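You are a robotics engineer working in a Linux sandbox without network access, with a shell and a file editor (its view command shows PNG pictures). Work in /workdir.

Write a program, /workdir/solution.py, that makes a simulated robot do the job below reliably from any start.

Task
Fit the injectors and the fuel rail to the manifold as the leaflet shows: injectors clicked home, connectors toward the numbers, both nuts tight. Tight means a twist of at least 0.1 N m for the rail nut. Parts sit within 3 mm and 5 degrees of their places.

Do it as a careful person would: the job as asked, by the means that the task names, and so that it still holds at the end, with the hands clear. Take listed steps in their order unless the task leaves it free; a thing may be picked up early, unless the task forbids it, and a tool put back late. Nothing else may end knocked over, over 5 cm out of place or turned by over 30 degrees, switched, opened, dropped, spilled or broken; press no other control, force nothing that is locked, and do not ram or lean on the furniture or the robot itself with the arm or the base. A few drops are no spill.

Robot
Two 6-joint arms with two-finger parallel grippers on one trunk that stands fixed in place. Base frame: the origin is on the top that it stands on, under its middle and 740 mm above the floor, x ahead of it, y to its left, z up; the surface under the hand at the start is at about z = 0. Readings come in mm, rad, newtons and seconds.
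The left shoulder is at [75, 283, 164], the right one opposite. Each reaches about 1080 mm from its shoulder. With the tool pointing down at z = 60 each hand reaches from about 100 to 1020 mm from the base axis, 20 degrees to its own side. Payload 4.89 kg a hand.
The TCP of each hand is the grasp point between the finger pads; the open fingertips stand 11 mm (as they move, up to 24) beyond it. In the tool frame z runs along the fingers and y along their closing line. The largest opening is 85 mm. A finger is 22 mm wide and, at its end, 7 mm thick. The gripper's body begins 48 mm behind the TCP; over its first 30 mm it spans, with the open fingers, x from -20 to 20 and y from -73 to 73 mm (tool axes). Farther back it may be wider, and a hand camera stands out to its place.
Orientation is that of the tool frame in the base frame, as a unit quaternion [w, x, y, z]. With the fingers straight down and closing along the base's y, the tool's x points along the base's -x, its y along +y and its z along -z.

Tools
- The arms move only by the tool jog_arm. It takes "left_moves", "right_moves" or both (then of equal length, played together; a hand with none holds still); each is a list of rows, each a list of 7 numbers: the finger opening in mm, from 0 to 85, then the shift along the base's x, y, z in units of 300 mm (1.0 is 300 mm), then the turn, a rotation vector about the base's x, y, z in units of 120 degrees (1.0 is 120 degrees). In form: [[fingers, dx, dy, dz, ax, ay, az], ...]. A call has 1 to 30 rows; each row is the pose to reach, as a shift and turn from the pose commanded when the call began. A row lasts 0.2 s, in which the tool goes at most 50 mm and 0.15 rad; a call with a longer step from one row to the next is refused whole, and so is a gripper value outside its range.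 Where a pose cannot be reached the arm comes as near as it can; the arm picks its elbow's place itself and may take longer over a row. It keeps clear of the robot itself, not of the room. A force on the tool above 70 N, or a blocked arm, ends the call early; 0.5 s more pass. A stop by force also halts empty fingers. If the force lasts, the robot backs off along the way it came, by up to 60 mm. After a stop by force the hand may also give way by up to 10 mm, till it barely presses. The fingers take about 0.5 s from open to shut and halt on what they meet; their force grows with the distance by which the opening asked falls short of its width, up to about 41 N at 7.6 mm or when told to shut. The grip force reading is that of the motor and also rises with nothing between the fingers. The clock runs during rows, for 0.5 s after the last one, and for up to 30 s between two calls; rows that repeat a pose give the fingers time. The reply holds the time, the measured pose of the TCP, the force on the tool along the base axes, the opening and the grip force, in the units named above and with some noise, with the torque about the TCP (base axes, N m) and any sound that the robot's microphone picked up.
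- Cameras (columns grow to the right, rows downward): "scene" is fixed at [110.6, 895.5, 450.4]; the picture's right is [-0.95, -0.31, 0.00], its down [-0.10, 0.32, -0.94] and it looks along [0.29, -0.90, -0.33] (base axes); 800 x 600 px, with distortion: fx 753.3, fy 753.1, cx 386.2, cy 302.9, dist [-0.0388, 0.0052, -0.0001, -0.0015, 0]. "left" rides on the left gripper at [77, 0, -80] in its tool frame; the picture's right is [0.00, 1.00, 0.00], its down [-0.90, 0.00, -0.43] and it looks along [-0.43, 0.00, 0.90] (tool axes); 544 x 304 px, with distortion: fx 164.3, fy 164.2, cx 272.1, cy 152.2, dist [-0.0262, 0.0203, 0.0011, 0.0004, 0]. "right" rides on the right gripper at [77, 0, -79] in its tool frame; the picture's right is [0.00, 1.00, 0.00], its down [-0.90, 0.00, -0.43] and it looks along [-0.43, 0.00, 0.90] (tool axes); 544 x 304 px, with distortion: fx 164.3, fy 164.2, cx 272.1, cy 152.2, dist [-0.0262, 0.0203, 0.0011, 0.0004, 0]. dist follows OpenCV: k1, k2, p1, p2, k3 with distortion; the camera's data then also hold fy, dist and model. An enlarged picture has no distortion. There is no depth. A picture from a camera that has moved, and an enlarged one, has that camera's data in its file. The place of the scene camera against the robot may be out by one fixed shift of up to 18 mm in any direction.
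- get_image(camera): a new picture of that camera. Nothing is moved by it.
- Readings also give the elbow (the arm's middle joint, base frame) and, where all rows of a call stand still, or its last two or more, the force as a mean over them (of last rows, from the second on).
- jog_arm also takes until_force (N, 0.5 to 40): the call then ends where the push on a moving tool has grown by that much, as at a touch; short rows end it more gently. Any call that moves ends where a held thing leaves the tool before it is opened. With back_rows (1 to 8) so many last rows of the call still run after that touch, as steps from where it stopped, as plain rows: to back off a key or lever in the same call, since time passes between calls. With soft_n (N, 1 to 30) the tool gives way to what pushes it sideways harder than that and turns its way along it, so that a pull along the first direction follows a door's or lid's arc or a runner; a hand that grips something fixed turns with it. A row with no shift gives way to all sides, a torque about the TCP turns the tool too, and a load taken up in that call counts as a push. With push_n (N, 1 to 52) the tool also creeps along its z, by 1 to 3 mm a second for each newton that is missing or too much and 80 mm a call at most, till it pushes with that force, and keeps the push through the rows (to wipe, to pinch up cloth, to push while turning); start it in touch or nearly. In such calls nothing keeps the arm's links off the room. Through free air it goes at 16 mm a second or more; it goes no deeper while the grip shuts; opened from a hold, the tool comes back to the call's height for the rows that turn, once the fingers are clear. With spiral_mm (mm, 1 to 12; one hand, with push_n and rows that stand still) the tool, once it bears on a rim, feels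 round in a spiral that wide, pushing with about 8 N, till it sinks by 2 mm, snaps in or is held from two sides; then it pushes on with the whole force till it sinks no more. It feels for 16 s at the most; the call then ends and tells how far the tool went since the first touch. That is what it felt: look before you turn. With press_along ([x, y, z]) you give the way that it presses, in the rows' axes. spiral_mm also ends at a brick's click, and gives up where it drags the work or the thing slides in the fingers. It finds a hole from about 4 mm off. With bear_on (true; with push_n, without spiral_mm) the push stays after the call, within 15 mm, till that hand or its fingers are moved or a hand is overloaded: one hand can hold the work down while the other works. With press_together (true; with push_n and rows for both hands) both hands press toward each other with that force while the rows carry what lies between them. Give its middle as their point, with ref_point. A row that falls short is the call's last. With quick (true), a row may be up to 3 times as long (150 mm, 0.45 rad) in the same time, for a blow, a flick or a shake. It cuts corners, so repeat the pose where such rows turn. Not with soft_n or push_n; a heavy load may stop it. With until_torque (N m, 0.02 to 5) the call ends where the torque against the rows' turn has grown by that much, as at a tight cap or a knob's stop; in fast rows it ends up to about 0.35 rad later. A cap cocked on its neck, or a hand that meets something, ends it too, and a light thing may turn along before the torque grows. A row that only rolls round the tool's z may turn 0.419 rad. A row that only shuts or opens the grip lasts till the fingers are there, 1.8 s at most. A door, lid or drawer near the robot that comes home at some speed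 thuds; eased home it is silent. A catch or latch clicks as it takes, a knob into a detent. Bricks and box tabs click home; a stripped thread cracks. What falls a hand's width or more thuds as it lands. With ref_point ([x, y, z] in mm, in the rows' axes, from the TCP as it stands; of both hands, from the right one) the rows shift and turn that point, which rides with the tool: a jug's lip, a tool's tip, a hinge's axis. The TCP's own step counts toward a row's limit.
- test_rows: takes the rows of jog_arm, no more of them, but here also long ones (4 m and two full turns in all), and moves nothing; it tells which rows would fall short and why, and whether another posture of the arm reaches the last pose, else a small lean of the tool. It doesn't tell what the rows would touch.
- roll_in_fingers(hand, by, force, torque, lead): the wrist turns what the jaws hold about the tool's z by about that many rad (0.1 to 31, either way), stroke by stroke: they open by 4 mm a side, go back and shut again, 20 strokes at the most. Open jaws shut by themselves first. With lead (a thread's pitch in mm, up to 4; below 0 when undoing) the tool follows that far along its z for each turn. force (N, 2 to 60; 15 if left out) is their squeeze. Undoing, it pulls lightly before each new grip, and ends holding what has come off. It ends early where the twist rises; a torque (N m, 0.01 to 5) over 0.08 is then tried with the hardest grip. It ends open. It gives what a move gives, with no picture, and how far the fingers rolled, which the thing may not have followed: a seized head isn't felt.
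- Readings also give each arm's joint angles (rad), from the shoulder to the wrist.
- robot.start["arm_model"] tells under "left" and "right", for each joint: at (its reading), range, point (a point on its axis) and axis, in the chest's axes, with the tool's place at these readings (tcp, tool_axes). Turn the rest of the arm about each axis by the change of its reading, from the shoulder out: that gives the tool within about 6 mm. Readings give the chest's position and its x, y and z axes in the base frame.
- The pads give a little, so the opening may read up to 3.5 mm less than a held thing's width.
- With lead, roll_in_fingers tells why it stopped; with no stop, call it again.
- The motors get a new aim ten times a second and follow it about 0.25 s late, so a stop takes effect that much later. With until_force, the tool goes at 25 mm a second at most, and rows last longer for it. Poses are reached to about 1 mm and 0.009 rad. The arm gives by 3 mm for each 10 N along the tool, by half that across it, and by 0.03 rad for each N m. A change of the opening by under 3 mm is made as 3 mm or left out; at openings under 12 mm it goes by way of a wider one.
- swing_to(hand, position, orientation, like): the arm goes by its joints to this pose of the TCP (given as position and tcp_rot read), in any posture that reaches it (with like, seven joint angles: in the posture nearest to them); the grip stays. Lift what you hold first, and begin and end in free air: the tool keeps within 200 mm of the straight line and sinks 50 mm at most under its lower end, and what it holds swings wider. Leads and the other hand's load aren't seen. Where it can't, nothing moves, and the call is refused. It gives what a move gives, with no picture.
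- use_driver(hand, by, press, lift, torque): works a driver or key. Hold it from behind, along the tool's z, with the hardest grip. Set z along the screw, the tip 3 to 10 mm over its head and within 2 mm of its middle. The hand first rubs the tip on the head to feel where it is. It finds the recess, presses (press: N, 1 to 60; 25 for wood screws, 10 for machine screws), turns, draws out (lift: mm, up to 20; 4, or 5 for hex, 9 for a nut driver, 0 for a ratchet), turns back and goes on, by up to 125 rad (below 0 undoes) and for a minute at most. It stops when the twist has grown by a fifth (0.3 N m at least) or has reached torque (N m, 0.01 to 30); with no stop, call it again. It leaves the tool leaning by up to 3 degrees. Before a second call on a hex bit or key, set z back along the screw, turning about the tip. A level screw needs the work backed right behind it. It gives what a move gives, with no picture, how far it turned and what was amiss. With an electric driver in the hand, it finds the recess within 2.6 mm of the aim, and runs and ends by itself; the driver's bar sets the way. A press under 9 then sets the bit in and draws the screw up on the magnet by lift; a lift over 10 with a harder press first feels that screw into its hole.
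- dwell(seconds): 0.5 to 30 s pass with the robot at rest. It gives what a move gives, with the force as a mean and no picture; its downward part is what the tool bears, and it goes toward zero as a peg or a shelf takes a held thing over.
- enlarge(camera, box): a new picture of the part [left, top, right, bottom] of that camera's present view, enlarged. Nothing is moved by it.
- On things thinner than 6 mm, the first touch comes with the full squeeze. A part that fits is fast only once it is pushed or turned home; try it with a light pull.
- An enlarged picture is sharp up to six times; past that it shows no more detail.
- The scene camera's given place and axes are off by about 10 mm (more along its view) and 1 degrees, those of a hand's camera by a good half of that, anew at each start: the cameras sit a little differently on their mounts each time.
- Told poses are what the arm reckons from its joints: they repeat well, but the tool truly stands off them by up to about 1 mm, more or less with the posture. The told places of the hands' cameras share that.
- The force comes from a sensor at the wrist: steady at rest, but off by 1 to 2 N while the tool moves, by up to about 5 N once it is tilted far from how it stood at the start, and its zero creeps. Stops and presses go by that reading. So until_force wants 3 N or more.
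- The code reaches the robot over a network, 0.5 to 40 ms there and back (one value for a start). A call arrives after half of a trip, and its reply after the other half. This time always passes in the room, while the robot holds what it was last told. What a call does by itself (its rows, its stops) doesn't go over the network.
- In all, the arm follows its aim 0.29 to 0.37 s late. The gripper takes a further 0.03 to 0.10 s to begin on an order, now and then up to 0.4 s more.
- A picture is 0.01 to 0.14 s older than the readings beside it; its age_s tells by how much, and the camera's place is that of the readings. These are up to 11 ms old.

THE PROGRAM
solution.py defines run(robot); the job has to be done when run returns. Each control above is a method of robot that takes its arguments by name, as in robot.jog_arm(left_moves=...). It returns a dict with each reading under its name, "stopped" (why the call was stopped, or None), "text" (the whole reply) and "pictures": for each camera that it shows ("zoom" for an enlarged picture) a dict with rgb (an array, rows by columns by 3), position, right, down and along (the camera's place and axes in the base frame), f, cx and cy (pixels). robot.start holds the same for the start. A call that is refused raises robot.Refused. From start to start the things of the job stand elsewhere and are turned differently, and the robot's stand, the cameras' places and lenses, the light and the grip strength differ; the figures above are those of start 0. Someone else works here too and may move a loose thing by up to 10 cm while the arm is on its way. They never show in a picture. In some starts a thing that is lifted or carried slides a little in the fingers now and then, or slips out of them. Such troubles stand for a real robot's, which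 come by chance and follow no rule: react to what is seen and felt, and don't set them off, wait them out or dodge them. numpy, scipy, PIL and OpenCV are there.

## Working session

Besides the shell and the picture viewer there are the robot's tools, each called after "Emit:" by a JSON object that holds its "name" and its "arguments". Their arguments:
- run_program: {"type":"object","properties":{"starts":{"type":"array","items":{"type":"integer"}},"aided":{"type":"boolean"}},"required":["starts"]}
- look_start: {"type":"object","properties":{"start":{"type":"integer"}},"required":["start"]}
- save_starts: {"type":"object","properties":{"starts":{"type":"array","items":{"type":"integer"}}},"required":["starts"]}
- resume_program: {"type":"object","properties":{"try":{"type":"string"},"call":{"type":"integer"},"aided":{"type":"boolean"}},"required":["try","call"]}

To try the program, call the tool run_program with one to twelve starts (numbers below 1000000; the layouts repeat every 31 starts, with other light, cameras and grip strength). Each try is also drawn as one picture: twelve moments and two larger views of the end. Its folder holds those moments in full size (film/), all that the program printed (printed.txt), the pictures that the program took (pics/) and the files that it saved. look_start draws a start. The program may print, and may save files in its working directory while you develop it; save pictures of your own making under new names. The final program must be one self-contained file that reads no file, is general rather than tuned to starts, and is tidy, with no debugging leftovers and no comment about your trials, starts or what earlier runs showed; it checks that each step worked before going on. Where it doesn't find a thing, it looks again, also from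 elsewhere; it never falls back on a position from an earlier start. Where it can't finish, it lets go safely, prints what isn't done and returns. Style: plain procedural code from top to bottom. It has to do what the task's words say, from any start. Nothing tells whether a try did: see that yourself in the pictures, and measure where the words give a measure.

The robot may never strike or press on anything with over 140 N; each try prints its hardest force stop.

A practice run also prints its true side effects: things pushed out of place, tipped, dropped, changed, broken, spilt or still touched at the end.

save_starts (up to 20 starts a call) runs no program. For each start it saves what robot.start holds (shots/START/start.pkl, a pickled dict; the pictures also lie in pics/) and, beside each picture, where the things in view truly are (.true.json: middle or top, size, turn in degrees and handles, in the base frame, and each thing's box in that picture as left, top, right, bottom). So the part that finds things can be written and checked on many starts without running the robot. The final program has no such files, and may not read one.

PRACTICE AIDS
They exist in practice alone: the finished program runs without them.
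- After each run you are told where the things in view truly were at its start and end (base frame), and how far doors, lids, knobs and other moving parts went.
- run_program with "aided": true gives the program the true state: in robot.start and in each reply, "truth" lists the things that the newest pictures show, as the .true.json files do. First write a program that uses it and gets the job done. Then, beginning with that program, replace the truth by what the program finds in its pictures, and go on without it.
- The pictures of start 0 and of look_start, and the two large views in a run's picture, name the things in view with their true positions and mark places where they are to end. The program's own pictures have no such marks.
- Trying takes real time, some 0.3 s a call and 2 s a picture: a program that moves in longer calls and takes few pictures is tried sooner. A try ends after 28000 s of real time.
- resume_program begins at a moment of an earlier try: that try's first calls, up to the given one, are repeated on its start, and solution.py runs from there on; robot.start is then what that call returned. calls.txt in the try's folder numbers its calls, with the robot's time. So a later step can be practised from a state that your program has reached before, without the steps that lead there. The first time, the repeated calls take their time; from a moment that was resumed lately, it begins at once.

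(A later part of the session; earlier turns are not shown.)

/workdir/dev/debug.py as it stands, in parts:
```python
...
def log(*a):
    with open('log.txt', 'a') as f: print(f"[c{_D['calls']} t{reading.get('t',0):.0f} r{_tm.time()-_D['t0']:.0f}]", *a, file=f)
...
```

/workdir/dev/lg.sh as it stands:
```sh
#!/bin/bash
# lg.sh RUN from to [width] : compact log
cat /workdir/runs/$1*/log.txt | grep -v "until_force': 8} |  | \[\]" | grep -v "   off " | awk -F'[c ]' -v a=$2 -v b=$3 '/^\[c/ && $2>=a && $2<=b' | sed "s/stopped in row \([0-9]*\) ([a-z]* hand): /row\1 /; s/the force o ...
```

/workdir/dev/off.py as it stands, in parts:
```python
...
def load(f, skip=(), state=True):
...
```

```bash
cd /workdir; grep -n "TROUBLE" runs/023_start9/log.txt | head -1 | cut -c1-80; dev/lg.sh 023_start9 200 400 170 | grep -v "^\[c[0-9]* t[0-9]*\] nut"; echo; grep -E "leaflet|manifold" runs/023_start16/log.txt | cut -c1-100;  python3 - <<'E'
import glob,pickle
last=None
for f in sorted(glob.glob('/workdir/runs/023_start16/v*.pkl')):
    z=pickle.load(open(f,'rb'))
    t=[(t['centre'],t['yaw']) for t in z['truth'] or [] if 'leaflet' in t['name']]
    if t and t!=last: print(f[-7:-4],z['call'],t,z['who'][-4:]); last=t
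    if t: seen=z['call']
E
```

```text
110:[c224 t436 r516] TROUBLE the rail the part doesn't sit right
[c200 t392] seated [ 0.39 0.28 -0.38 -0.21 0.02 0.93] 0.84 T-me [-0.1 -0.2 0.4] yaw -89.0 tilt 0/0
[c205 t402] confirm [ 261.42 -268.79 0. 0. 0. 136.45] 0.78 0.73 [ 0. 0. 0. 0. 0. -0.] T-me [ 1.1 0.1 -0. ] yaw 47.0 tilt 0/0
[c208 t410] confirm [ 261.57 -268.96 0. 0. 0. 136.5 ] 0.78 0.85 [-0.22 0.02 0. 0. -0. 0.04] T-me [ 1. 0.3 -0. ] yaw 47.0 tilt 0/0
[c208 t410] grip right -0.7 1.1 [ 0. -2.76 34.82 -119.66 -119.66 -15.04] 40
[c216 t427] measured [ 1.06 0.67 -0.35 1.03 -0.43 0.74] 0.63 T-me [-0.2 -1.2 0.5] yaw -90.0 tilt 0/1
[c218 t428] jog_arm right {'until_force': 6} | row11 FORCE | [] [284.8, 27.1, 131.0] F [0.6, -0.5, -0.8] M [0.11, 0.03, 0.03] op 18.8 50.3
[c218 t431] touch [0.35 1.08 0. 0.53 0.09 0.18]
[c219 t431] jog_arm right {'push_n': 15, , 'soft_n': 3} | | [] [284.5, 27.0, 130.3] F [-2.9, 0.3, 14.5] M [0.18, 0.19, 0.06] op 18.8 50.9
[c219 t433] pressed [ 0.45 0.98 -0.68 0.52 -0.57 0.26]
[c224 t436] seated [-3.65 0.38 2.66 0.06 3.83 -0.39] 0.71 T-me [ 2.3 -0.4 -1.3] yaw -90.0 tilt 1/4
[c224 t436] TROUBLE the rail the part doesn't sit right
[c229 t452] confirm [260.34 28.73 118.84 0.76 92.18 0.76] 0.75 0.77 [ 0. -0.06 0. -0.01 0.02 0.04] T-me [27.4 0.4 14. ] yaw -90.0 tilt 1/92
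[c231 t456] confirm [260.08 29.44 118.64 0.4 91.27 0.01] 0.79 0.82 [ 0.23 0.71 -0.25 0.25 -0.92 -0.7 ] T-me [27.4 0. 13.8] yaw -90.0 tilt 1/91
[c231 t456] grip left -0.7 0.6 [-11.17 0.05 24. 69.4 69.09 69.09] 40
[c238 t473] jog_arm left {'until_force': 5} | | [] [469.1, 380.2, 27.1] F [-0.6, -0.6, -2.5] M [0.0, 0.0, 0.05] op 18.8 51.0
[c240 t479] TROUBLE the rail the rail had to be laid down to be gripped anew
[c245 t496] any pose [ 439.9 377.54 7.68 -124.19 -2.12 -128.38] 0.71 0.77 T-me [1.1 1.4 2.8] yaw 92.0 tilt 96/88
[c245 t496] confirm [ 439.96 377.55 7.47 -124.05 -2.1 -128.51] 0.76 0.77 [-0.21 -0.01 0.05 -0.01 0.12 0.01] T-me [1.1 1.4 2.9] yaw 92.0 tilt 96/88
[c247 t510] jog_arm left {} | | ['left hand out of reach, approached as far as the arm can: row 7 (row 7: the arm would meet the other arm; short by 26.0 mm and 0.07 rad)
[c247 t512] TROUBLE the rail the left hand stopped short: None
[c271 t575] confirm [ 486.95 378.46 8.84 126.13 2.15 -126.65] 0.88 0.88 [-0.62 0. -0.21 0.01 1.96 0.02] T-me [-12.5 1.6 40.1] yaw 92.0 tilt 96/90
[c274 t581] confirm [ 486.99 378.48 8.45 125.95 1.85 -126.68] 0.85 0.78 [ 0.39 -0.02 -0.04 0.06 -0.1 0.2 ] T-me [-12.6 1.6 40.5] yaw 92.0 tilt 96/90
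[c274 t581] grip left -0.7 10.0 [-19.17 0.04 24. -69.23 69.36 -69.36] 40
[c280 t592] jog_arm left {'until_force': 5} | | [] [434.8, 424.5, 30.2] F [-0.8, -0.5, -1.2] M [0.04, -0.16, 0.1] op 19.5 50.9
[c282 t598] TROUBLE the rail the rail had to be laid down to be gripped anew
[c286 t606] confirm [ 427.75 423.94 9.47 94.88 41.69 -101.82] 0.78 0.65 [ 0.27 -0.1 0. -0. -0.89 0. ] T-me [-5.7 -9.3 38.3] yaw 138.0 tilt 96/86
[c288 t608] confirm [ 427.79 423.37 9.33 95.97 42.27 -101.23] 0.77 0.68 [ 0.18 0.41 0.39 0.07 1.07 -0.18] T-me [-5.9 -9.1 38.7] yaw 138.0 tilt 96/87
[c288 t608] grip left -0.7 1.9 [-15.17 0.04 24. -69.21 69.39 -69.39] 40
[c294 t619] jog_arm left {'until_force': 5} | | [] [590.1, 382.4, 28.6] F [-0.5, 0.8, -0.8] M [0.03, -0.07, 0.06] op 19.5 50.7
[c296 t625] TROUBLE the rail the rail had to be laid down to be gripped anew
[c300 t633] any pose [593.06 371.88 6.55 65.1 64.13 -72.91] 0.68 0.53 T-me [ -1.3 -10. 40.4] yaw 179.0 tilt 96/84
[c300 t633] confirm [593.39 372.65 9.48 68.85 67.84 -70.5 ] 0.72 0.53 [-0.94 0.28 -0.19 -0.01 1.7 -0. ] T-me [ -1.7 -12.3 39.1] yaw 179.0 tilt 96/89
[c302 t638] confirm [593.19 372.24 8.96 68.57 67.6 -70.73] 0.72 0.76 [ 0.53 -0.2 0.4 0.02 -0.36 -0.06] T-me [ -1.4 -11.8 39.5] yaw 179.0 tilt 96/88
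[c302 t638] grip left -0.7 1.7 [-15.17 -0. 24. -69.29 69.27 -69.27] 40
[c309 t653] jog_arm left {'until_force': 5} | | [] [351.0, -298.5, 29.2] F [-0.8, -0.2, -1.6] M [-0.02, -0.13, 0.11] op 19.5 51.0
[c311 t659] TROUBLE the rail the rail had to be laid down to be gripped anew
[c316 t670] any pose [ 340.56 -305.96 0.43 84.26 33.61 -111.25] 0.57 0.69 T-me [-3.1 -3.9 43.3] yaw 135.0 tilt 96/74
[c316 t670] confirm [ 338.53 -306.82 -3.12 79.77 30.33 -112.35] 0.6 0.76 [ 3.96 -0.91 0.97 -0.14 -4.22 1.82] T-me [-0.7 -1.9 45.5] yaw 135.0 tilt 96/70
[c316 t670] TROUBLE the rail there is no room to grip the loose rail 17
[c341 t733] any pose [ 343.58 -301.17 12.05 100.29 41.34 -101.09] 0.58 0.57 T-me [ -9.1 -12. 36.8] yaw 135.0 tilt 96/89
[c341 t733] confirm [ 343.54 -301.17 11.9 100.19 41.29 -101.16] 0.57 0.51 [-0.14 -0.1 -0.04 0. 0.01 -0. ] T-me [ -9. -12. 36.9] yaw 135.0 tilt 96/89
[c344 t744] confirm [ 343.39 -301.99 11.11 100.46 41.41 -100.99] 0.63 0.64 [ 0.8 0.47 0.68 0.02 0.27 -0.03] T-me [ -8.9 -11.3 37.8] yaw 135.0 tilt 96/90
[c344 t744] grip left 0.1 2.4 [-15.17 0.05 24. -69.18 69.43 -69.43] 40
[c350 t755] jog_arm left {'until_force': 5} | | [] [352.7, -298.6, 27.6] F [-1.0, 0.1, -1.6] M [-0.05, -0.14, 0.15] op 19.5 51.1
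[c352 t761] TROUBLE the rail the rail had to be laid down to be gripped anew
[c356 t769] any pose [ 346.09 -307.66 0.57 83.25 34.47 -112.43] 0.51 0.59 T-me [-3.3 -3.3 42.6] yaw 136.0 tilt 96/73
[c356 t769] confirm [ 342.84 -307.84 -2.98 77.95 30.57 -113.38] 0.57 0.75 [ 4.1 -2.18 1.27 -0.26 -4.9 2.36] T-me [ 0.3 -1.7 44.7] yaw 136.0 tilt 96/68
[c356 t769] TROUBLE the rail there is no room to grip the loose rail 19
[c361 t783] any pose [ 348.17 -306.11 5.19 93.17 39.13 -106.14] 0.57 0.58 T-me [-7.1 -6.6 41.4] yaw 136.0 tilt 96/83
[c361 t783] confirm [ 314.65 -340.05 9.81 -104.55 -43.7 -97.5 ] 0.6 0.58 [-0.19 0.31 -0.54 0.17 -1.95 -0.2 ] T-me [-0. 0.7 2.4] yaw 136.0 tilt 96/94
[c364 t796] confirm [ 314.04 -339.86 11.54 -106.92 -44.8 -95.52] 0.67 0.76 [ 1.71 -0.57 -0.41 0.05 -2.47 -0.06] T-me [ 0.1 -0.1 1.5] yaw 136.0 tilt 96/96
[c364 t796] grip right -0.7 6.7 [ 19.17 0.01 24. 69.3 -69.25 -69.25] 40
[c370 t807] jog_arm right {'until_force': 5} | row16 FORCE | [] [510.4, -265.2, 35.0] F [3.1, 3.3, 2.1] M [-0.35, 0.12, 0.47] op 19.5 50.5
[c372 t813] TROUBLE the rail the rail had to be laid down to be gripped anew
[c376 t819] confirm [ 509.82 -269.92 0. -0. 0. -87.02] 0.9 0.86 [ 0. 0. 0. -0. 0. -0.] T-me [-0.3 -0.6 -0. ] yaw -177.0 tilt 0/0
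[c378 t823] confirm [ 509.8 -270.21 0. -0. 0. -86.98] 0.88 0.9 [ 0.29 -0.03 0. -0. 0. 0.04] T-me [-0.3 -0.3 -0. ] yaw -177.0 tilt 0/0
[c378 t823] grip right -0.7 0.2 [ 0. -0. 35.17 -127.28 127.28 0. ] 40
[c386 t839] measured [ 1.28 0.29 -0.35 0.27 -1.52 0.31] 0.84 T-me [-0.3 0.1 -0. ] yaw -90.0 tilt 0/2
[c388 t840] jog_arm right {'until_force': 6} | row11 FORCE | [] [285.0, 30.5, 132.1] F [1.0, -0.1, -1.3] M [0.08, 0.06, 0.07] op 18.8 50.9
[c388 t843] touch [0. 0.62 0.43 0.3 0.01 0.07]
[c389 t843] jog_arm right {'push_n': 15, , 'soft_n': 3} | | [] [284.9, 30.5, 130.8] F [-1.4, 0.4, 12.0] M [-0.03, -0.19, -0.06] op 18.8 50.9
[c389 t845] pressed [ 0.76 0.67 -0.86 0.38 -1.37 0.07]
[c393 t847] seated [-0.79 0.38 -0.28 0.33 1.06 -0.09] 0.83 T-me [ 0.2 -0.4 0.7] yaw -90.0 tilt 1/1
[c398 t859] any pose [201.3 70.01 0.42 -1.08 1.86 6.93] 0.79 0.83 T-me [ 0.5 -0.2 -0.4] yaw 97.0 tilt 0/2
[c398 t859] confirm [201.56 70.2 -0. -0. 0. 8.55] 0.79 0.98 [ 0. 0. -0. -0. 0. 0.14] T-me [ 0.4 -0.2 0. ] yaw 97.0 tilt 0/0

   manifold [335.82 130.8    0.     0.     0.    -0.08]  
   leaflet [509.8  254.04   0.     0.     0.   -11.19]  
001 0 [([605.0, 235.0, 133.0], -101.0)] ['<module>', 'run', 'begin', 'wake']
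030 77 [([618.0, 245.0, 133.0], -99.0)] ['offer', 'measure', 'both_views', 'snap']
```

```bash
cd /workdir && awk -F'[c ]' '/^\[c/ && $2>=52 && $2<=80' runs/023_start16/log.txt | cut -c1-210; sed -n 50,80p runs/023_start16/calls.txt | cut -c1-150; python3 - <<'E'
import glob,pickle
for f in sorted(glob.glob('/workdir/runs/023_start16/v*.pkl'))[22:32]:
    z=pickle.load(open(f,'rb'))
    print(f[-7:-4],z['call'],[(t['centre'],t['yaw']) for t in z['truth'] or [] if 'leaflet' in t['name']], z['reading']['left_position'], z['reading']['right_position'])
E
ls runs/023_start16/film
```

```text
[c52 t94 r118] survey 
[c57 t119 r161] confirm [ 267.49   54.04   10.06   22.28 -118.83  121.25] 0.83 0.85 [-0.01 -0.07  0.01 -0.15 -0.05  0.51] T-me [-0.8 -0.5 -3.1] yaw 4.0 tilt 90/90
[c60 t130 r170] confirm [ 267.29   53.89    9.89   22.15 -118.91  121.23] 0.81 0.79 [ 0.15  0.22  0.14 -0.05  0.04  0.09] T-me [-0.6 -0.4 -2.9] yaw 4.0 tilt 90/90
[c60 t130 r170] grip right -0.7 3.4 [  4.79 -15.94 -22.87 -57.1  -76.77 -56.64] 32
[c62 t132 r173]    jog_arm right {'until_force': 8} |  | [] [265.5, 77.0, 26.8] F [0.2, 0.1, 0.3] M [0.01, 0.0, 0.02] op 32.0 0.0
[c68 t148 r191] measured [-0.05 -0.24  0.44  0.09  0.14 19.81] 0.8 T-me [-0.3 -0.4  0.2] yaw -158.0 tilt 29/29
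[c68 t148 r191] room [12.2]
[c70 t150 r195]    jog_arm left {'until_force': 8} |  | [] [225.0, -69.7, 220.7] F [0.9, 1.9, -0.3] M [-0.27, 0.09, -0.09] op 32.4 0.0
[c71 t154 r196] both [1.1, 1.9, -0.1] [-3.2, -4.7, -0.7] 19.6 18.8
[c73 t155 r199]    jog_arm right {} |  | ['the right wrist leant on something, up to 13 N'] [318.3, -62.5, 189.0] F [-2.9, -4.1, -0.7] M [-0.01, -0.04, -0.39] op 30.0 0.0
[c78 t170 r215] measured [-0.72 -0.42 -0.21 -0.25 -0.41  2.3 ] 0.75 T-me [-0.7 -0.1 -0.5] yaw -89.0 tilt 0/0
[c80 t171 r218]    jog_arm left {'until_force': 6} | stopped in row 11 (left hand): the force on the tool changed by as much as  | [] [335.3, 244.3, 97.3] F [-0.1, 0.3, 0.5] M [-0.04, -0.02, -0.01] op 19.6 40.6
[c80 t174 r218]    off left [ 0.09 -0.25 -7.57 -0.28 -0.08 -0.29] F [-0.1, 0.3, 0.5]
[c80 t174 r218] touch [ 0.11  0.08  1.57 -0.28  0.09  0.29]
50 92.7 s enlarge
51 94.4 s jog_arm
52 94.4 s enlarge
53 110.3 s jog_arm
54 115.8 s jog_arm
55 115.9 s enlarge
56 119.1 s jog_arm
57 119.1 s enlarge
58 124.8 s jog_arm
59 130.4 s jog_arm
60 130.4 s enlarge
61 131.8 s jog_arm
62 134.7 s jog_arm
63 136.1 s jog_arm
64 137.7 s jog_arm
65 143.2 s jog_arm
66 148.1 s jog_arm
67 148.2 s enlarge
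68 148.2 s enlarge
69 150.1 s jog_arm
70 152.5 s jog_arm
71 153.9 s jog_arm
72 155.2 s jog_arm
73 157.0 s jog_arm
74 160.7 s jog_arm
75 164.1 s jog_arm
76 169.8 s jog_arm
77 169.9 s enlarge
78 169.9 s enlarge
79 171.2 s jog_arm
80 173.8 s jog_arm
023 50 [([605.0, 235.0, 133.0], -101.0)] [216.3, 721.8, 481.4] [493.0, 274.9, 320.2]
024 52 [([605.0, 235.0, 133.0], -101.0)] [216.3, 721.7, 481.4] [326.5, 289.7, 305.5]
025 55 [([605.0, 235.0, 133.0], -101.0)] [296.3, 109.8, 135.3] [385.6, -518.7, 481.0]
026 57 [([605.0, 235.0, 133.0], -101.0)] [326.8, 120.3, 113.4] [385.8, -518.7, 481.0]
027 60 [([605.0, 235.0, 133.0], -101.0)] [385.1, 518.6, 481.0] [265.6, 77.3, 76.3]
028 67 [] [208.7, -40.3, 281.9] [251.6, -84.0, 181.1]
029 68 [] [208.7, -40.3, 281.9] [251.6, -84.0, 181.1]
030 77 [([618.0, 245.0, 133.0], -99.0)] [336.3, 245.0, 140.2] [313.2, 120.5, 160.1]
031 78 [([618.0, 245.0, 133.0], -99.0)] [336.3, 245.0, 140.2] [313.2, 120.5, 160.1]
032 81 [([618.0, 245.0, 133.0], -99.0)] [335.3, 244.3, 97.3] [313.3, 120.3, 160.3]
00_0s.png
01_30s.png
02_69s.png
03_110s.png
04_148s.png
05_190s.png
06_266s.png
07_332s.png
08_416s.png
09_516s.png
10_838s.png
11_986s.png
```

```bash
cd /workdir && cat > dev/odd.sh <<'E'
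#!/bin/bash
# odd.sh RUNGLOB : unusual replies
cd /workdir/runs; grep -E "REFUSED|\| \[['\"]" $1*/log.txt | grep -v "\['heard: snap'\] \|fingers rolled\|went since the first touch\|\['heard: thud'\]" | sed "s#/log.txt:##; s/ r[0-9]*\]/]/; s/approached as far as the arm can//; s/  */ /g" | cut -c1-${2:-220}
E
chmod +x dev/odd.sh; dev/odd.sh 02[123]; for k in 11 12; do dev/lg.sh 023_start$k 0 999 | grep -B3 -A4 "TROUBLE the .* nut"; done;  dev/lg.sh 023_start13 0 999 | grep -B9 -A8 "TROUBLE the rail"; dev/lg.sh 023_start18 50 100
```

```text
022_start4[c202 t420] jog_arm right {} | | ['the right wrist leant on something, up to 4 N'] [408.5, 39.3, 203.9] F [-0.5, -2.2, -1.1] M [0.17, 0.06, -0.39] op 30.0 0.1
022_start9[c173 t333] jog_arm right {'until_force': 8} | | ["right hand out of reach, : row 11 (row 11: the arm would meet the robot's body; short by 7.0 mm and 0.0 rad)"] [259.3, 460.6, 33.8] F [0.1, -0.2, 0.4] M [0.02,
022_start9[c214 t413] jog_arm right {} | | ['right hand out of reach, : row 22 (row 22: the arm would meet the other arm; short by 21.0 mm and 0.122 rad)'] [394.6, -496.4, 470.8] F [-0.2, -0.4, -0.8] M [0.03, -0.04, -0.0
022_start9[c215 t419] jog_arm right {} | | ['right hand out of reach, : row 1 (row 1: the arm would meet the other arm; short by 24.0 mm and 0.14 rad)'] [394.7, -496.4, 470.8] F [0.2, -0.1, -0.9] M [-0.01, 0.01, -0.03] o
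022_start9[c216 t420] jog_arm right {} | | ['right hand out of reach, : row 1 (row 1: the arm would meet the other arm; short by 24.0 mm and 0.14 rad)'] [394.7, -496.4, 470.8] F [-0.1, -0.4, -0.8] M [0.03, -0.03, -0.03] 
023_start16[c73 t155] jog_arm right {} | | ['the right wrist leant on something, up to 13 N'] [318.3, -62.5, 189.0] F [-2.9, -4.1, -0.7] M [-0.01, -0.04, -0.39] op 30.0 0.0
023_start9[c169 t338] jog_arm right {} | | ["right hand out of reach, : row 16 (row 16: the arm would meet the robot's body; short by 3.0 mm and 0.0 rad)"] [260.5, 460.3, 77.7] F [0.6, -0.1, 0.1] M [0.02, 0.07, -0.03] op
023_start9[c247 t510] jog_arm left {} | | ['left hand out of reach, : row 7 (row 7: the arm would meet the other arm; short by 26.0 mm and 0.07 rad)'] [155.9, 148.8, 243.5] F [-0.1, -0.3, 0.0] M [0.01, -0.01, -0.02] op 3
[c231 t450] confirm [227.48 171.58 -0. -0. 0. 4.5 ] 0.95 0.66 [ 0.12 -0.33 -0. -0. 0. 1.18] T-me [0.5 0.4 0. ] yaw 36.0 tilt 0/0
[c231 t450] grip left -0.7 0.4 [ -0. 0. 28.25 0. 180. 0. ] 28
[c233 t452] jog_arm left {'until_force': 8} | row9 FORCE | [] [227.9, 171.2, 45.8] F [-0.4, -0.4, 0.0] M [0.04, -0.08, 0.0] op 28.1 0.1
[c233 t454] TROUBLE the first nut the left hand stopped short: row9 FORCE 
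[c234 t454] jog_arm left {'until_force': 25} | | [] [227.2, 171.5, 106.1] F [-0.4, 0.4, -0.7] M [-0.06, -0.06, 0.0] op 28.1 0.1
[c238 t462] confirm [161.52 124.87 -0. 0. -0. 27.63] 0.86 0.89 [-0. 0. -0. -0. -0. -0.] T-me [0.5 1.1 0. ] yaw -122.0 tilt 0/0
[c240 t464] confirm [161.5 124.8 -0. -0. -0. 27.65] 0.94 0.98 [-0.06 -0.05 -0. -0. -0. 0.02] T-me [0.5 1.2 0. ] yaw -122.0 tilt 0/0
[c240 t464] grip left -0.7 0.4 [ 0. -0. 28.25 -90. -155.88 -0. ] 28
--
[c288 t698] confirm [227.85 171.47 -0. -0. -0. 5.26] 0.98 0.87 [ 0.23 -0.03 -0. -0. -0. -0.29] T-me [0.2 0.5 0. ] yaw 36.0 tilt 0/0
[c288 t698] grip right -1.5 0.9 [ 0. 0. 28.25 -0. -180. 0. ] 28
[c290 t699] jog_arm right {'until_force': 8} | row8 FORCE | [] [228.0, 172.0, 46.9] F [0.7, -0.1, 0.6] M [0.02, 0.1, -0.02] op 28.1 0.0
[c290 t701] TROUBLE the second nut the right hand stopped short: row8 FORCE 
[c291 t701] jog_arm right {'until_force': 25} | | [] [227.6, 171.9, 107.2] F [0.7, -0.5, 0.6] M [0.08, 0.1, -0.04] op 28.1 0.0
[c296 t713] confirm [227.69 171.53 -0. -0. -0. 5.34] 0.88 0.99 [-0. 0. -0. -0. -0. 0.01] T-me [0.3 0.5 0. ] yaw 36.0 tilt 0/0
[c299 t718] confirm [227.69 171.66 -0. -0. -0. 6.07] 0.98 0.97 [ 0.02 0.14 -0. -0. 0. 0.73] T-me [0.3 0.3 0. ] yaw 36.0 tilt 0/0
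[c299 t718] grip right -2.2 5.8 [ -5.33 9.24 27.52 140.19 -80.94 35.8 ] 28
[c303 t773] confirm [ 311.26 -148.53 0. 0. 0. 5.6 ] 0.95 0.81 [-0.21 0.11 -0. 0. 0. 0.12] T-me [-0.3 -0.5 -0. ] yaw -84.0 tilt 0/0
[c303 t773] grip right -0.7 2.1 [ -2.75 -4.77 29.56 -83.64 144.86 10.51] 28
[c305 t775] jog_arm right {'until_force': 8} | row11 FORCE | [] [308.9, -154.3, 32.3] F [0.3, 0.3, -0.8] M [-0.03, 0.01, 0.02] op 28.0 0.1
[c305 t778] TROUBLE the second nut the right hand stopped short: row11 FORCE 
[c306 t778] jog_arm right {'until_force': 25} | | [] [302.9, -167.7, 89.7] F [0.0, -0.7, -1.5] M [0.13, -0.07, 0.02] op 28.0 0.2
[c312 t797] any pose [ 311.09 -147.36 0.37 0.82 -0.71 5.93] 0.81 0.79 T-me [-0. -1.5 -0.4] yaw -84.0 tilt 0/1
[c312 t797] confirm [ 311.06 -147.44 0. 0. -0. 6.54] 0.81 0.98 [ 0. 0. 0. 0. -0. 0.] T-me [-0.1 -1.6 -0. ] yaw -84.0 tilt 0/0
[c316 t812] confirm [ 310.78 -147.42 0. 0. -0. 5.95] 0.92 0.89 [-0.28 0.05 -0. 0. -0. -0.59] T-me [ 0.2 -1.6 -0. ] yaw -84.0 tilt 0/0
[c267 t543] grip right -0.7 1.0 [ 0. -2.76 34.82 -119.66 -119.66 -15.04] 40
[c275 t557] measured [-2.25 -0.46 -2.83 -0.38 2.28 -0.47] 0.74 T-me [ 1.8 0.1 -2.4] yaw -90.0 tilt 1/2
[c275 t557] measured anew [-2.17 -0.46 -2.9 -0.34 2.14 -0.46] 0.74 T-me [ 1.7 0.1 -2.3] yaw -90.0 tilt 1/2
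[c277 t560] jog_arm right {'until_force': 6} | row5 FORCE | [] [335.6, 126.0, 154.1] F [-2.4, 0.3, -2.7] M [-0.08, 0.09, -0.03] op 18.8 48.8
[c277 t562] touch [-0.9 -0.05 20.37 -0.16 0.04 -0.17]
[c278 t562] jog_arm right {'push_n': 10, , 'soft_n': 2} | | [] [334.2, 126.1, 138.7] F [-0.8, 0.3, -1.5] M [-0.05, 0.02, 0.01] op 18.8 48.4
[c278 t564] eased {'soft_n': 2} [-2.46 0.09 4.97 -0.09 0.3 -0.22]
[c279 t564] jog_arm right {'push_n': 10, , 'spiral_mm': 4} | row6 it sank and bears again, or is held from two | ['the right tool went since the first touch: [-0.3, 0.6, -0.1]'] [334.1, 126.
[c279 t570] eased {'spiral_mm': 4} [-2.35 0.69 2.77 -0.08 -0.02 -0.26]
[c279 t570] TROUBLE the rail the part doesn't go in
[c280 t570] jog_arm right {'until_force': 25} | | [] [333.9, 125.8, 186.1] F [0.2, 0.5, -2.3] M [-0.04, 0.04, -0.01] op 18.8 48.9
[c285 t579] measured [ 1.47 -1.19 0.33 -2.31 -2.42 -0.04] 0.72 T-me [ 1.4 0.3 -3.9] yaw -90.0 tilt 2/3
[c287 t580] jog_arm right {'until_force': 6} | row4 FORCE | [] [336.1, 125.6, 157.1] F [-0.2, 1.3, -2.4] M [-0.13, 0.06, -0.03] op 18.8 49.0
[c287 t581] touch [-0.45 -0.15 23.81 -0.2 -0.04 -0.35]
[c288 t581] jog_arm right {'push_n': 10, , 'soft_n': 2} | | [] [335.8, 125.3, 136.7] F [-1.4, 1.8, 4.2] M [-0.56, 0.07, -0.2] op 18.8 48.7
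[c288 t583] eased {'soft_n': 2} [-0.68 -0.52 3.4 -0.29 -0.16 -0.12]
[c289 t583] jog_arm right {'push_n': 10, , 'spiral_mm': 4} | | ['the right tool went since the first touch: [0.2, 0.2, -1.9]'] [335.8, 125.5, 134.8] F [-24.1, -10.7, 7.7] M [0.0, -0.05, 0.77
[c289 t600] eased {'spiral_mm': 4} [-1.08 2.4 1.86 3.89 0.58 -1. ]
[c52 t98] survey 
[c57 t114] confirm [108.03 114.83 9.27 87.21 -30.03 -37.03] 0.71 0.62 [-0. -0.01 0. 0.01 0. 0.13] T-me [ 0.8 -0.1 0.3] yaw -43.0 tilt 90/90
[c59 t121] confirm [108.02 114.89 9.53 87.53 -29.18 -37.95] 0.76 0.82 [-0.07 0.25 -0.03 -0.07 -0.03 -1.15] T-me [ 0.9 -0.2 0.2] yaw -43.0 tilt 90/90
[c59 t121] grip right -0.7 0.7 [ -1.7 16.56 -17.01 73.55 -66.39 73.59] 32
[c68 t138] measured [ -1.41 -0.91 -1.33 0.14 1.09 -18.79] 0.09 T-me [-14.4 -5.3 -11.7] yaw 112.0 tilt 132/62
[c68 t138] measured anew [ 2.68 -3.28 -2.94 15.05 -1.65 -3.18] 0.07 T-me [-10.6 -4.1 -14.2] yaw 112.0 tilt 132/73
[c68 t138] TROUBLE the first injector the part isn't seen in the hand
[c72 t144] measured [ -1.32 -0.84 -1.78 -0.23 1.13 -19.29] 0.07 T-me [-14.2 -5. -11.5] yaw 112.0 tilt 132/62
[c72 t144] measured anew [-0.47 -4.71 -3.2 12.4 3.86 -3.88] 0.09 T-me [-11.4 -4.7 -10.7] yaw 112.0 tilt 132/67
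[c72 t144] TROUBLE the first injector the part isn't seen in the hand
[c76 t150] measured [ -1.42 -0.81 -1.47 0.18 1.15 -19.1 ] 0.08 T-me [-14.4 -5.2 -11.6] yaw 112.0 tilt 132/62
[c76 t150] measured anew [-0.46 -4.71 -3.1 12.34 3.93 -4.05] 0.08 T-me [-11.4 -4.8 -10.8] yaw 112.0 tilt 132/67
[c76 t150] TROUBLE the first injector the part isn't seen in the hand
[c78 t158] jog_arm right {'until_force': 5} | row3 FORCE | [] [161.7, 7.9, 65.2] F [0.4, 0.0, 0.3] M [0.01, 0.07, 0.01] op 18.8 42.5
```

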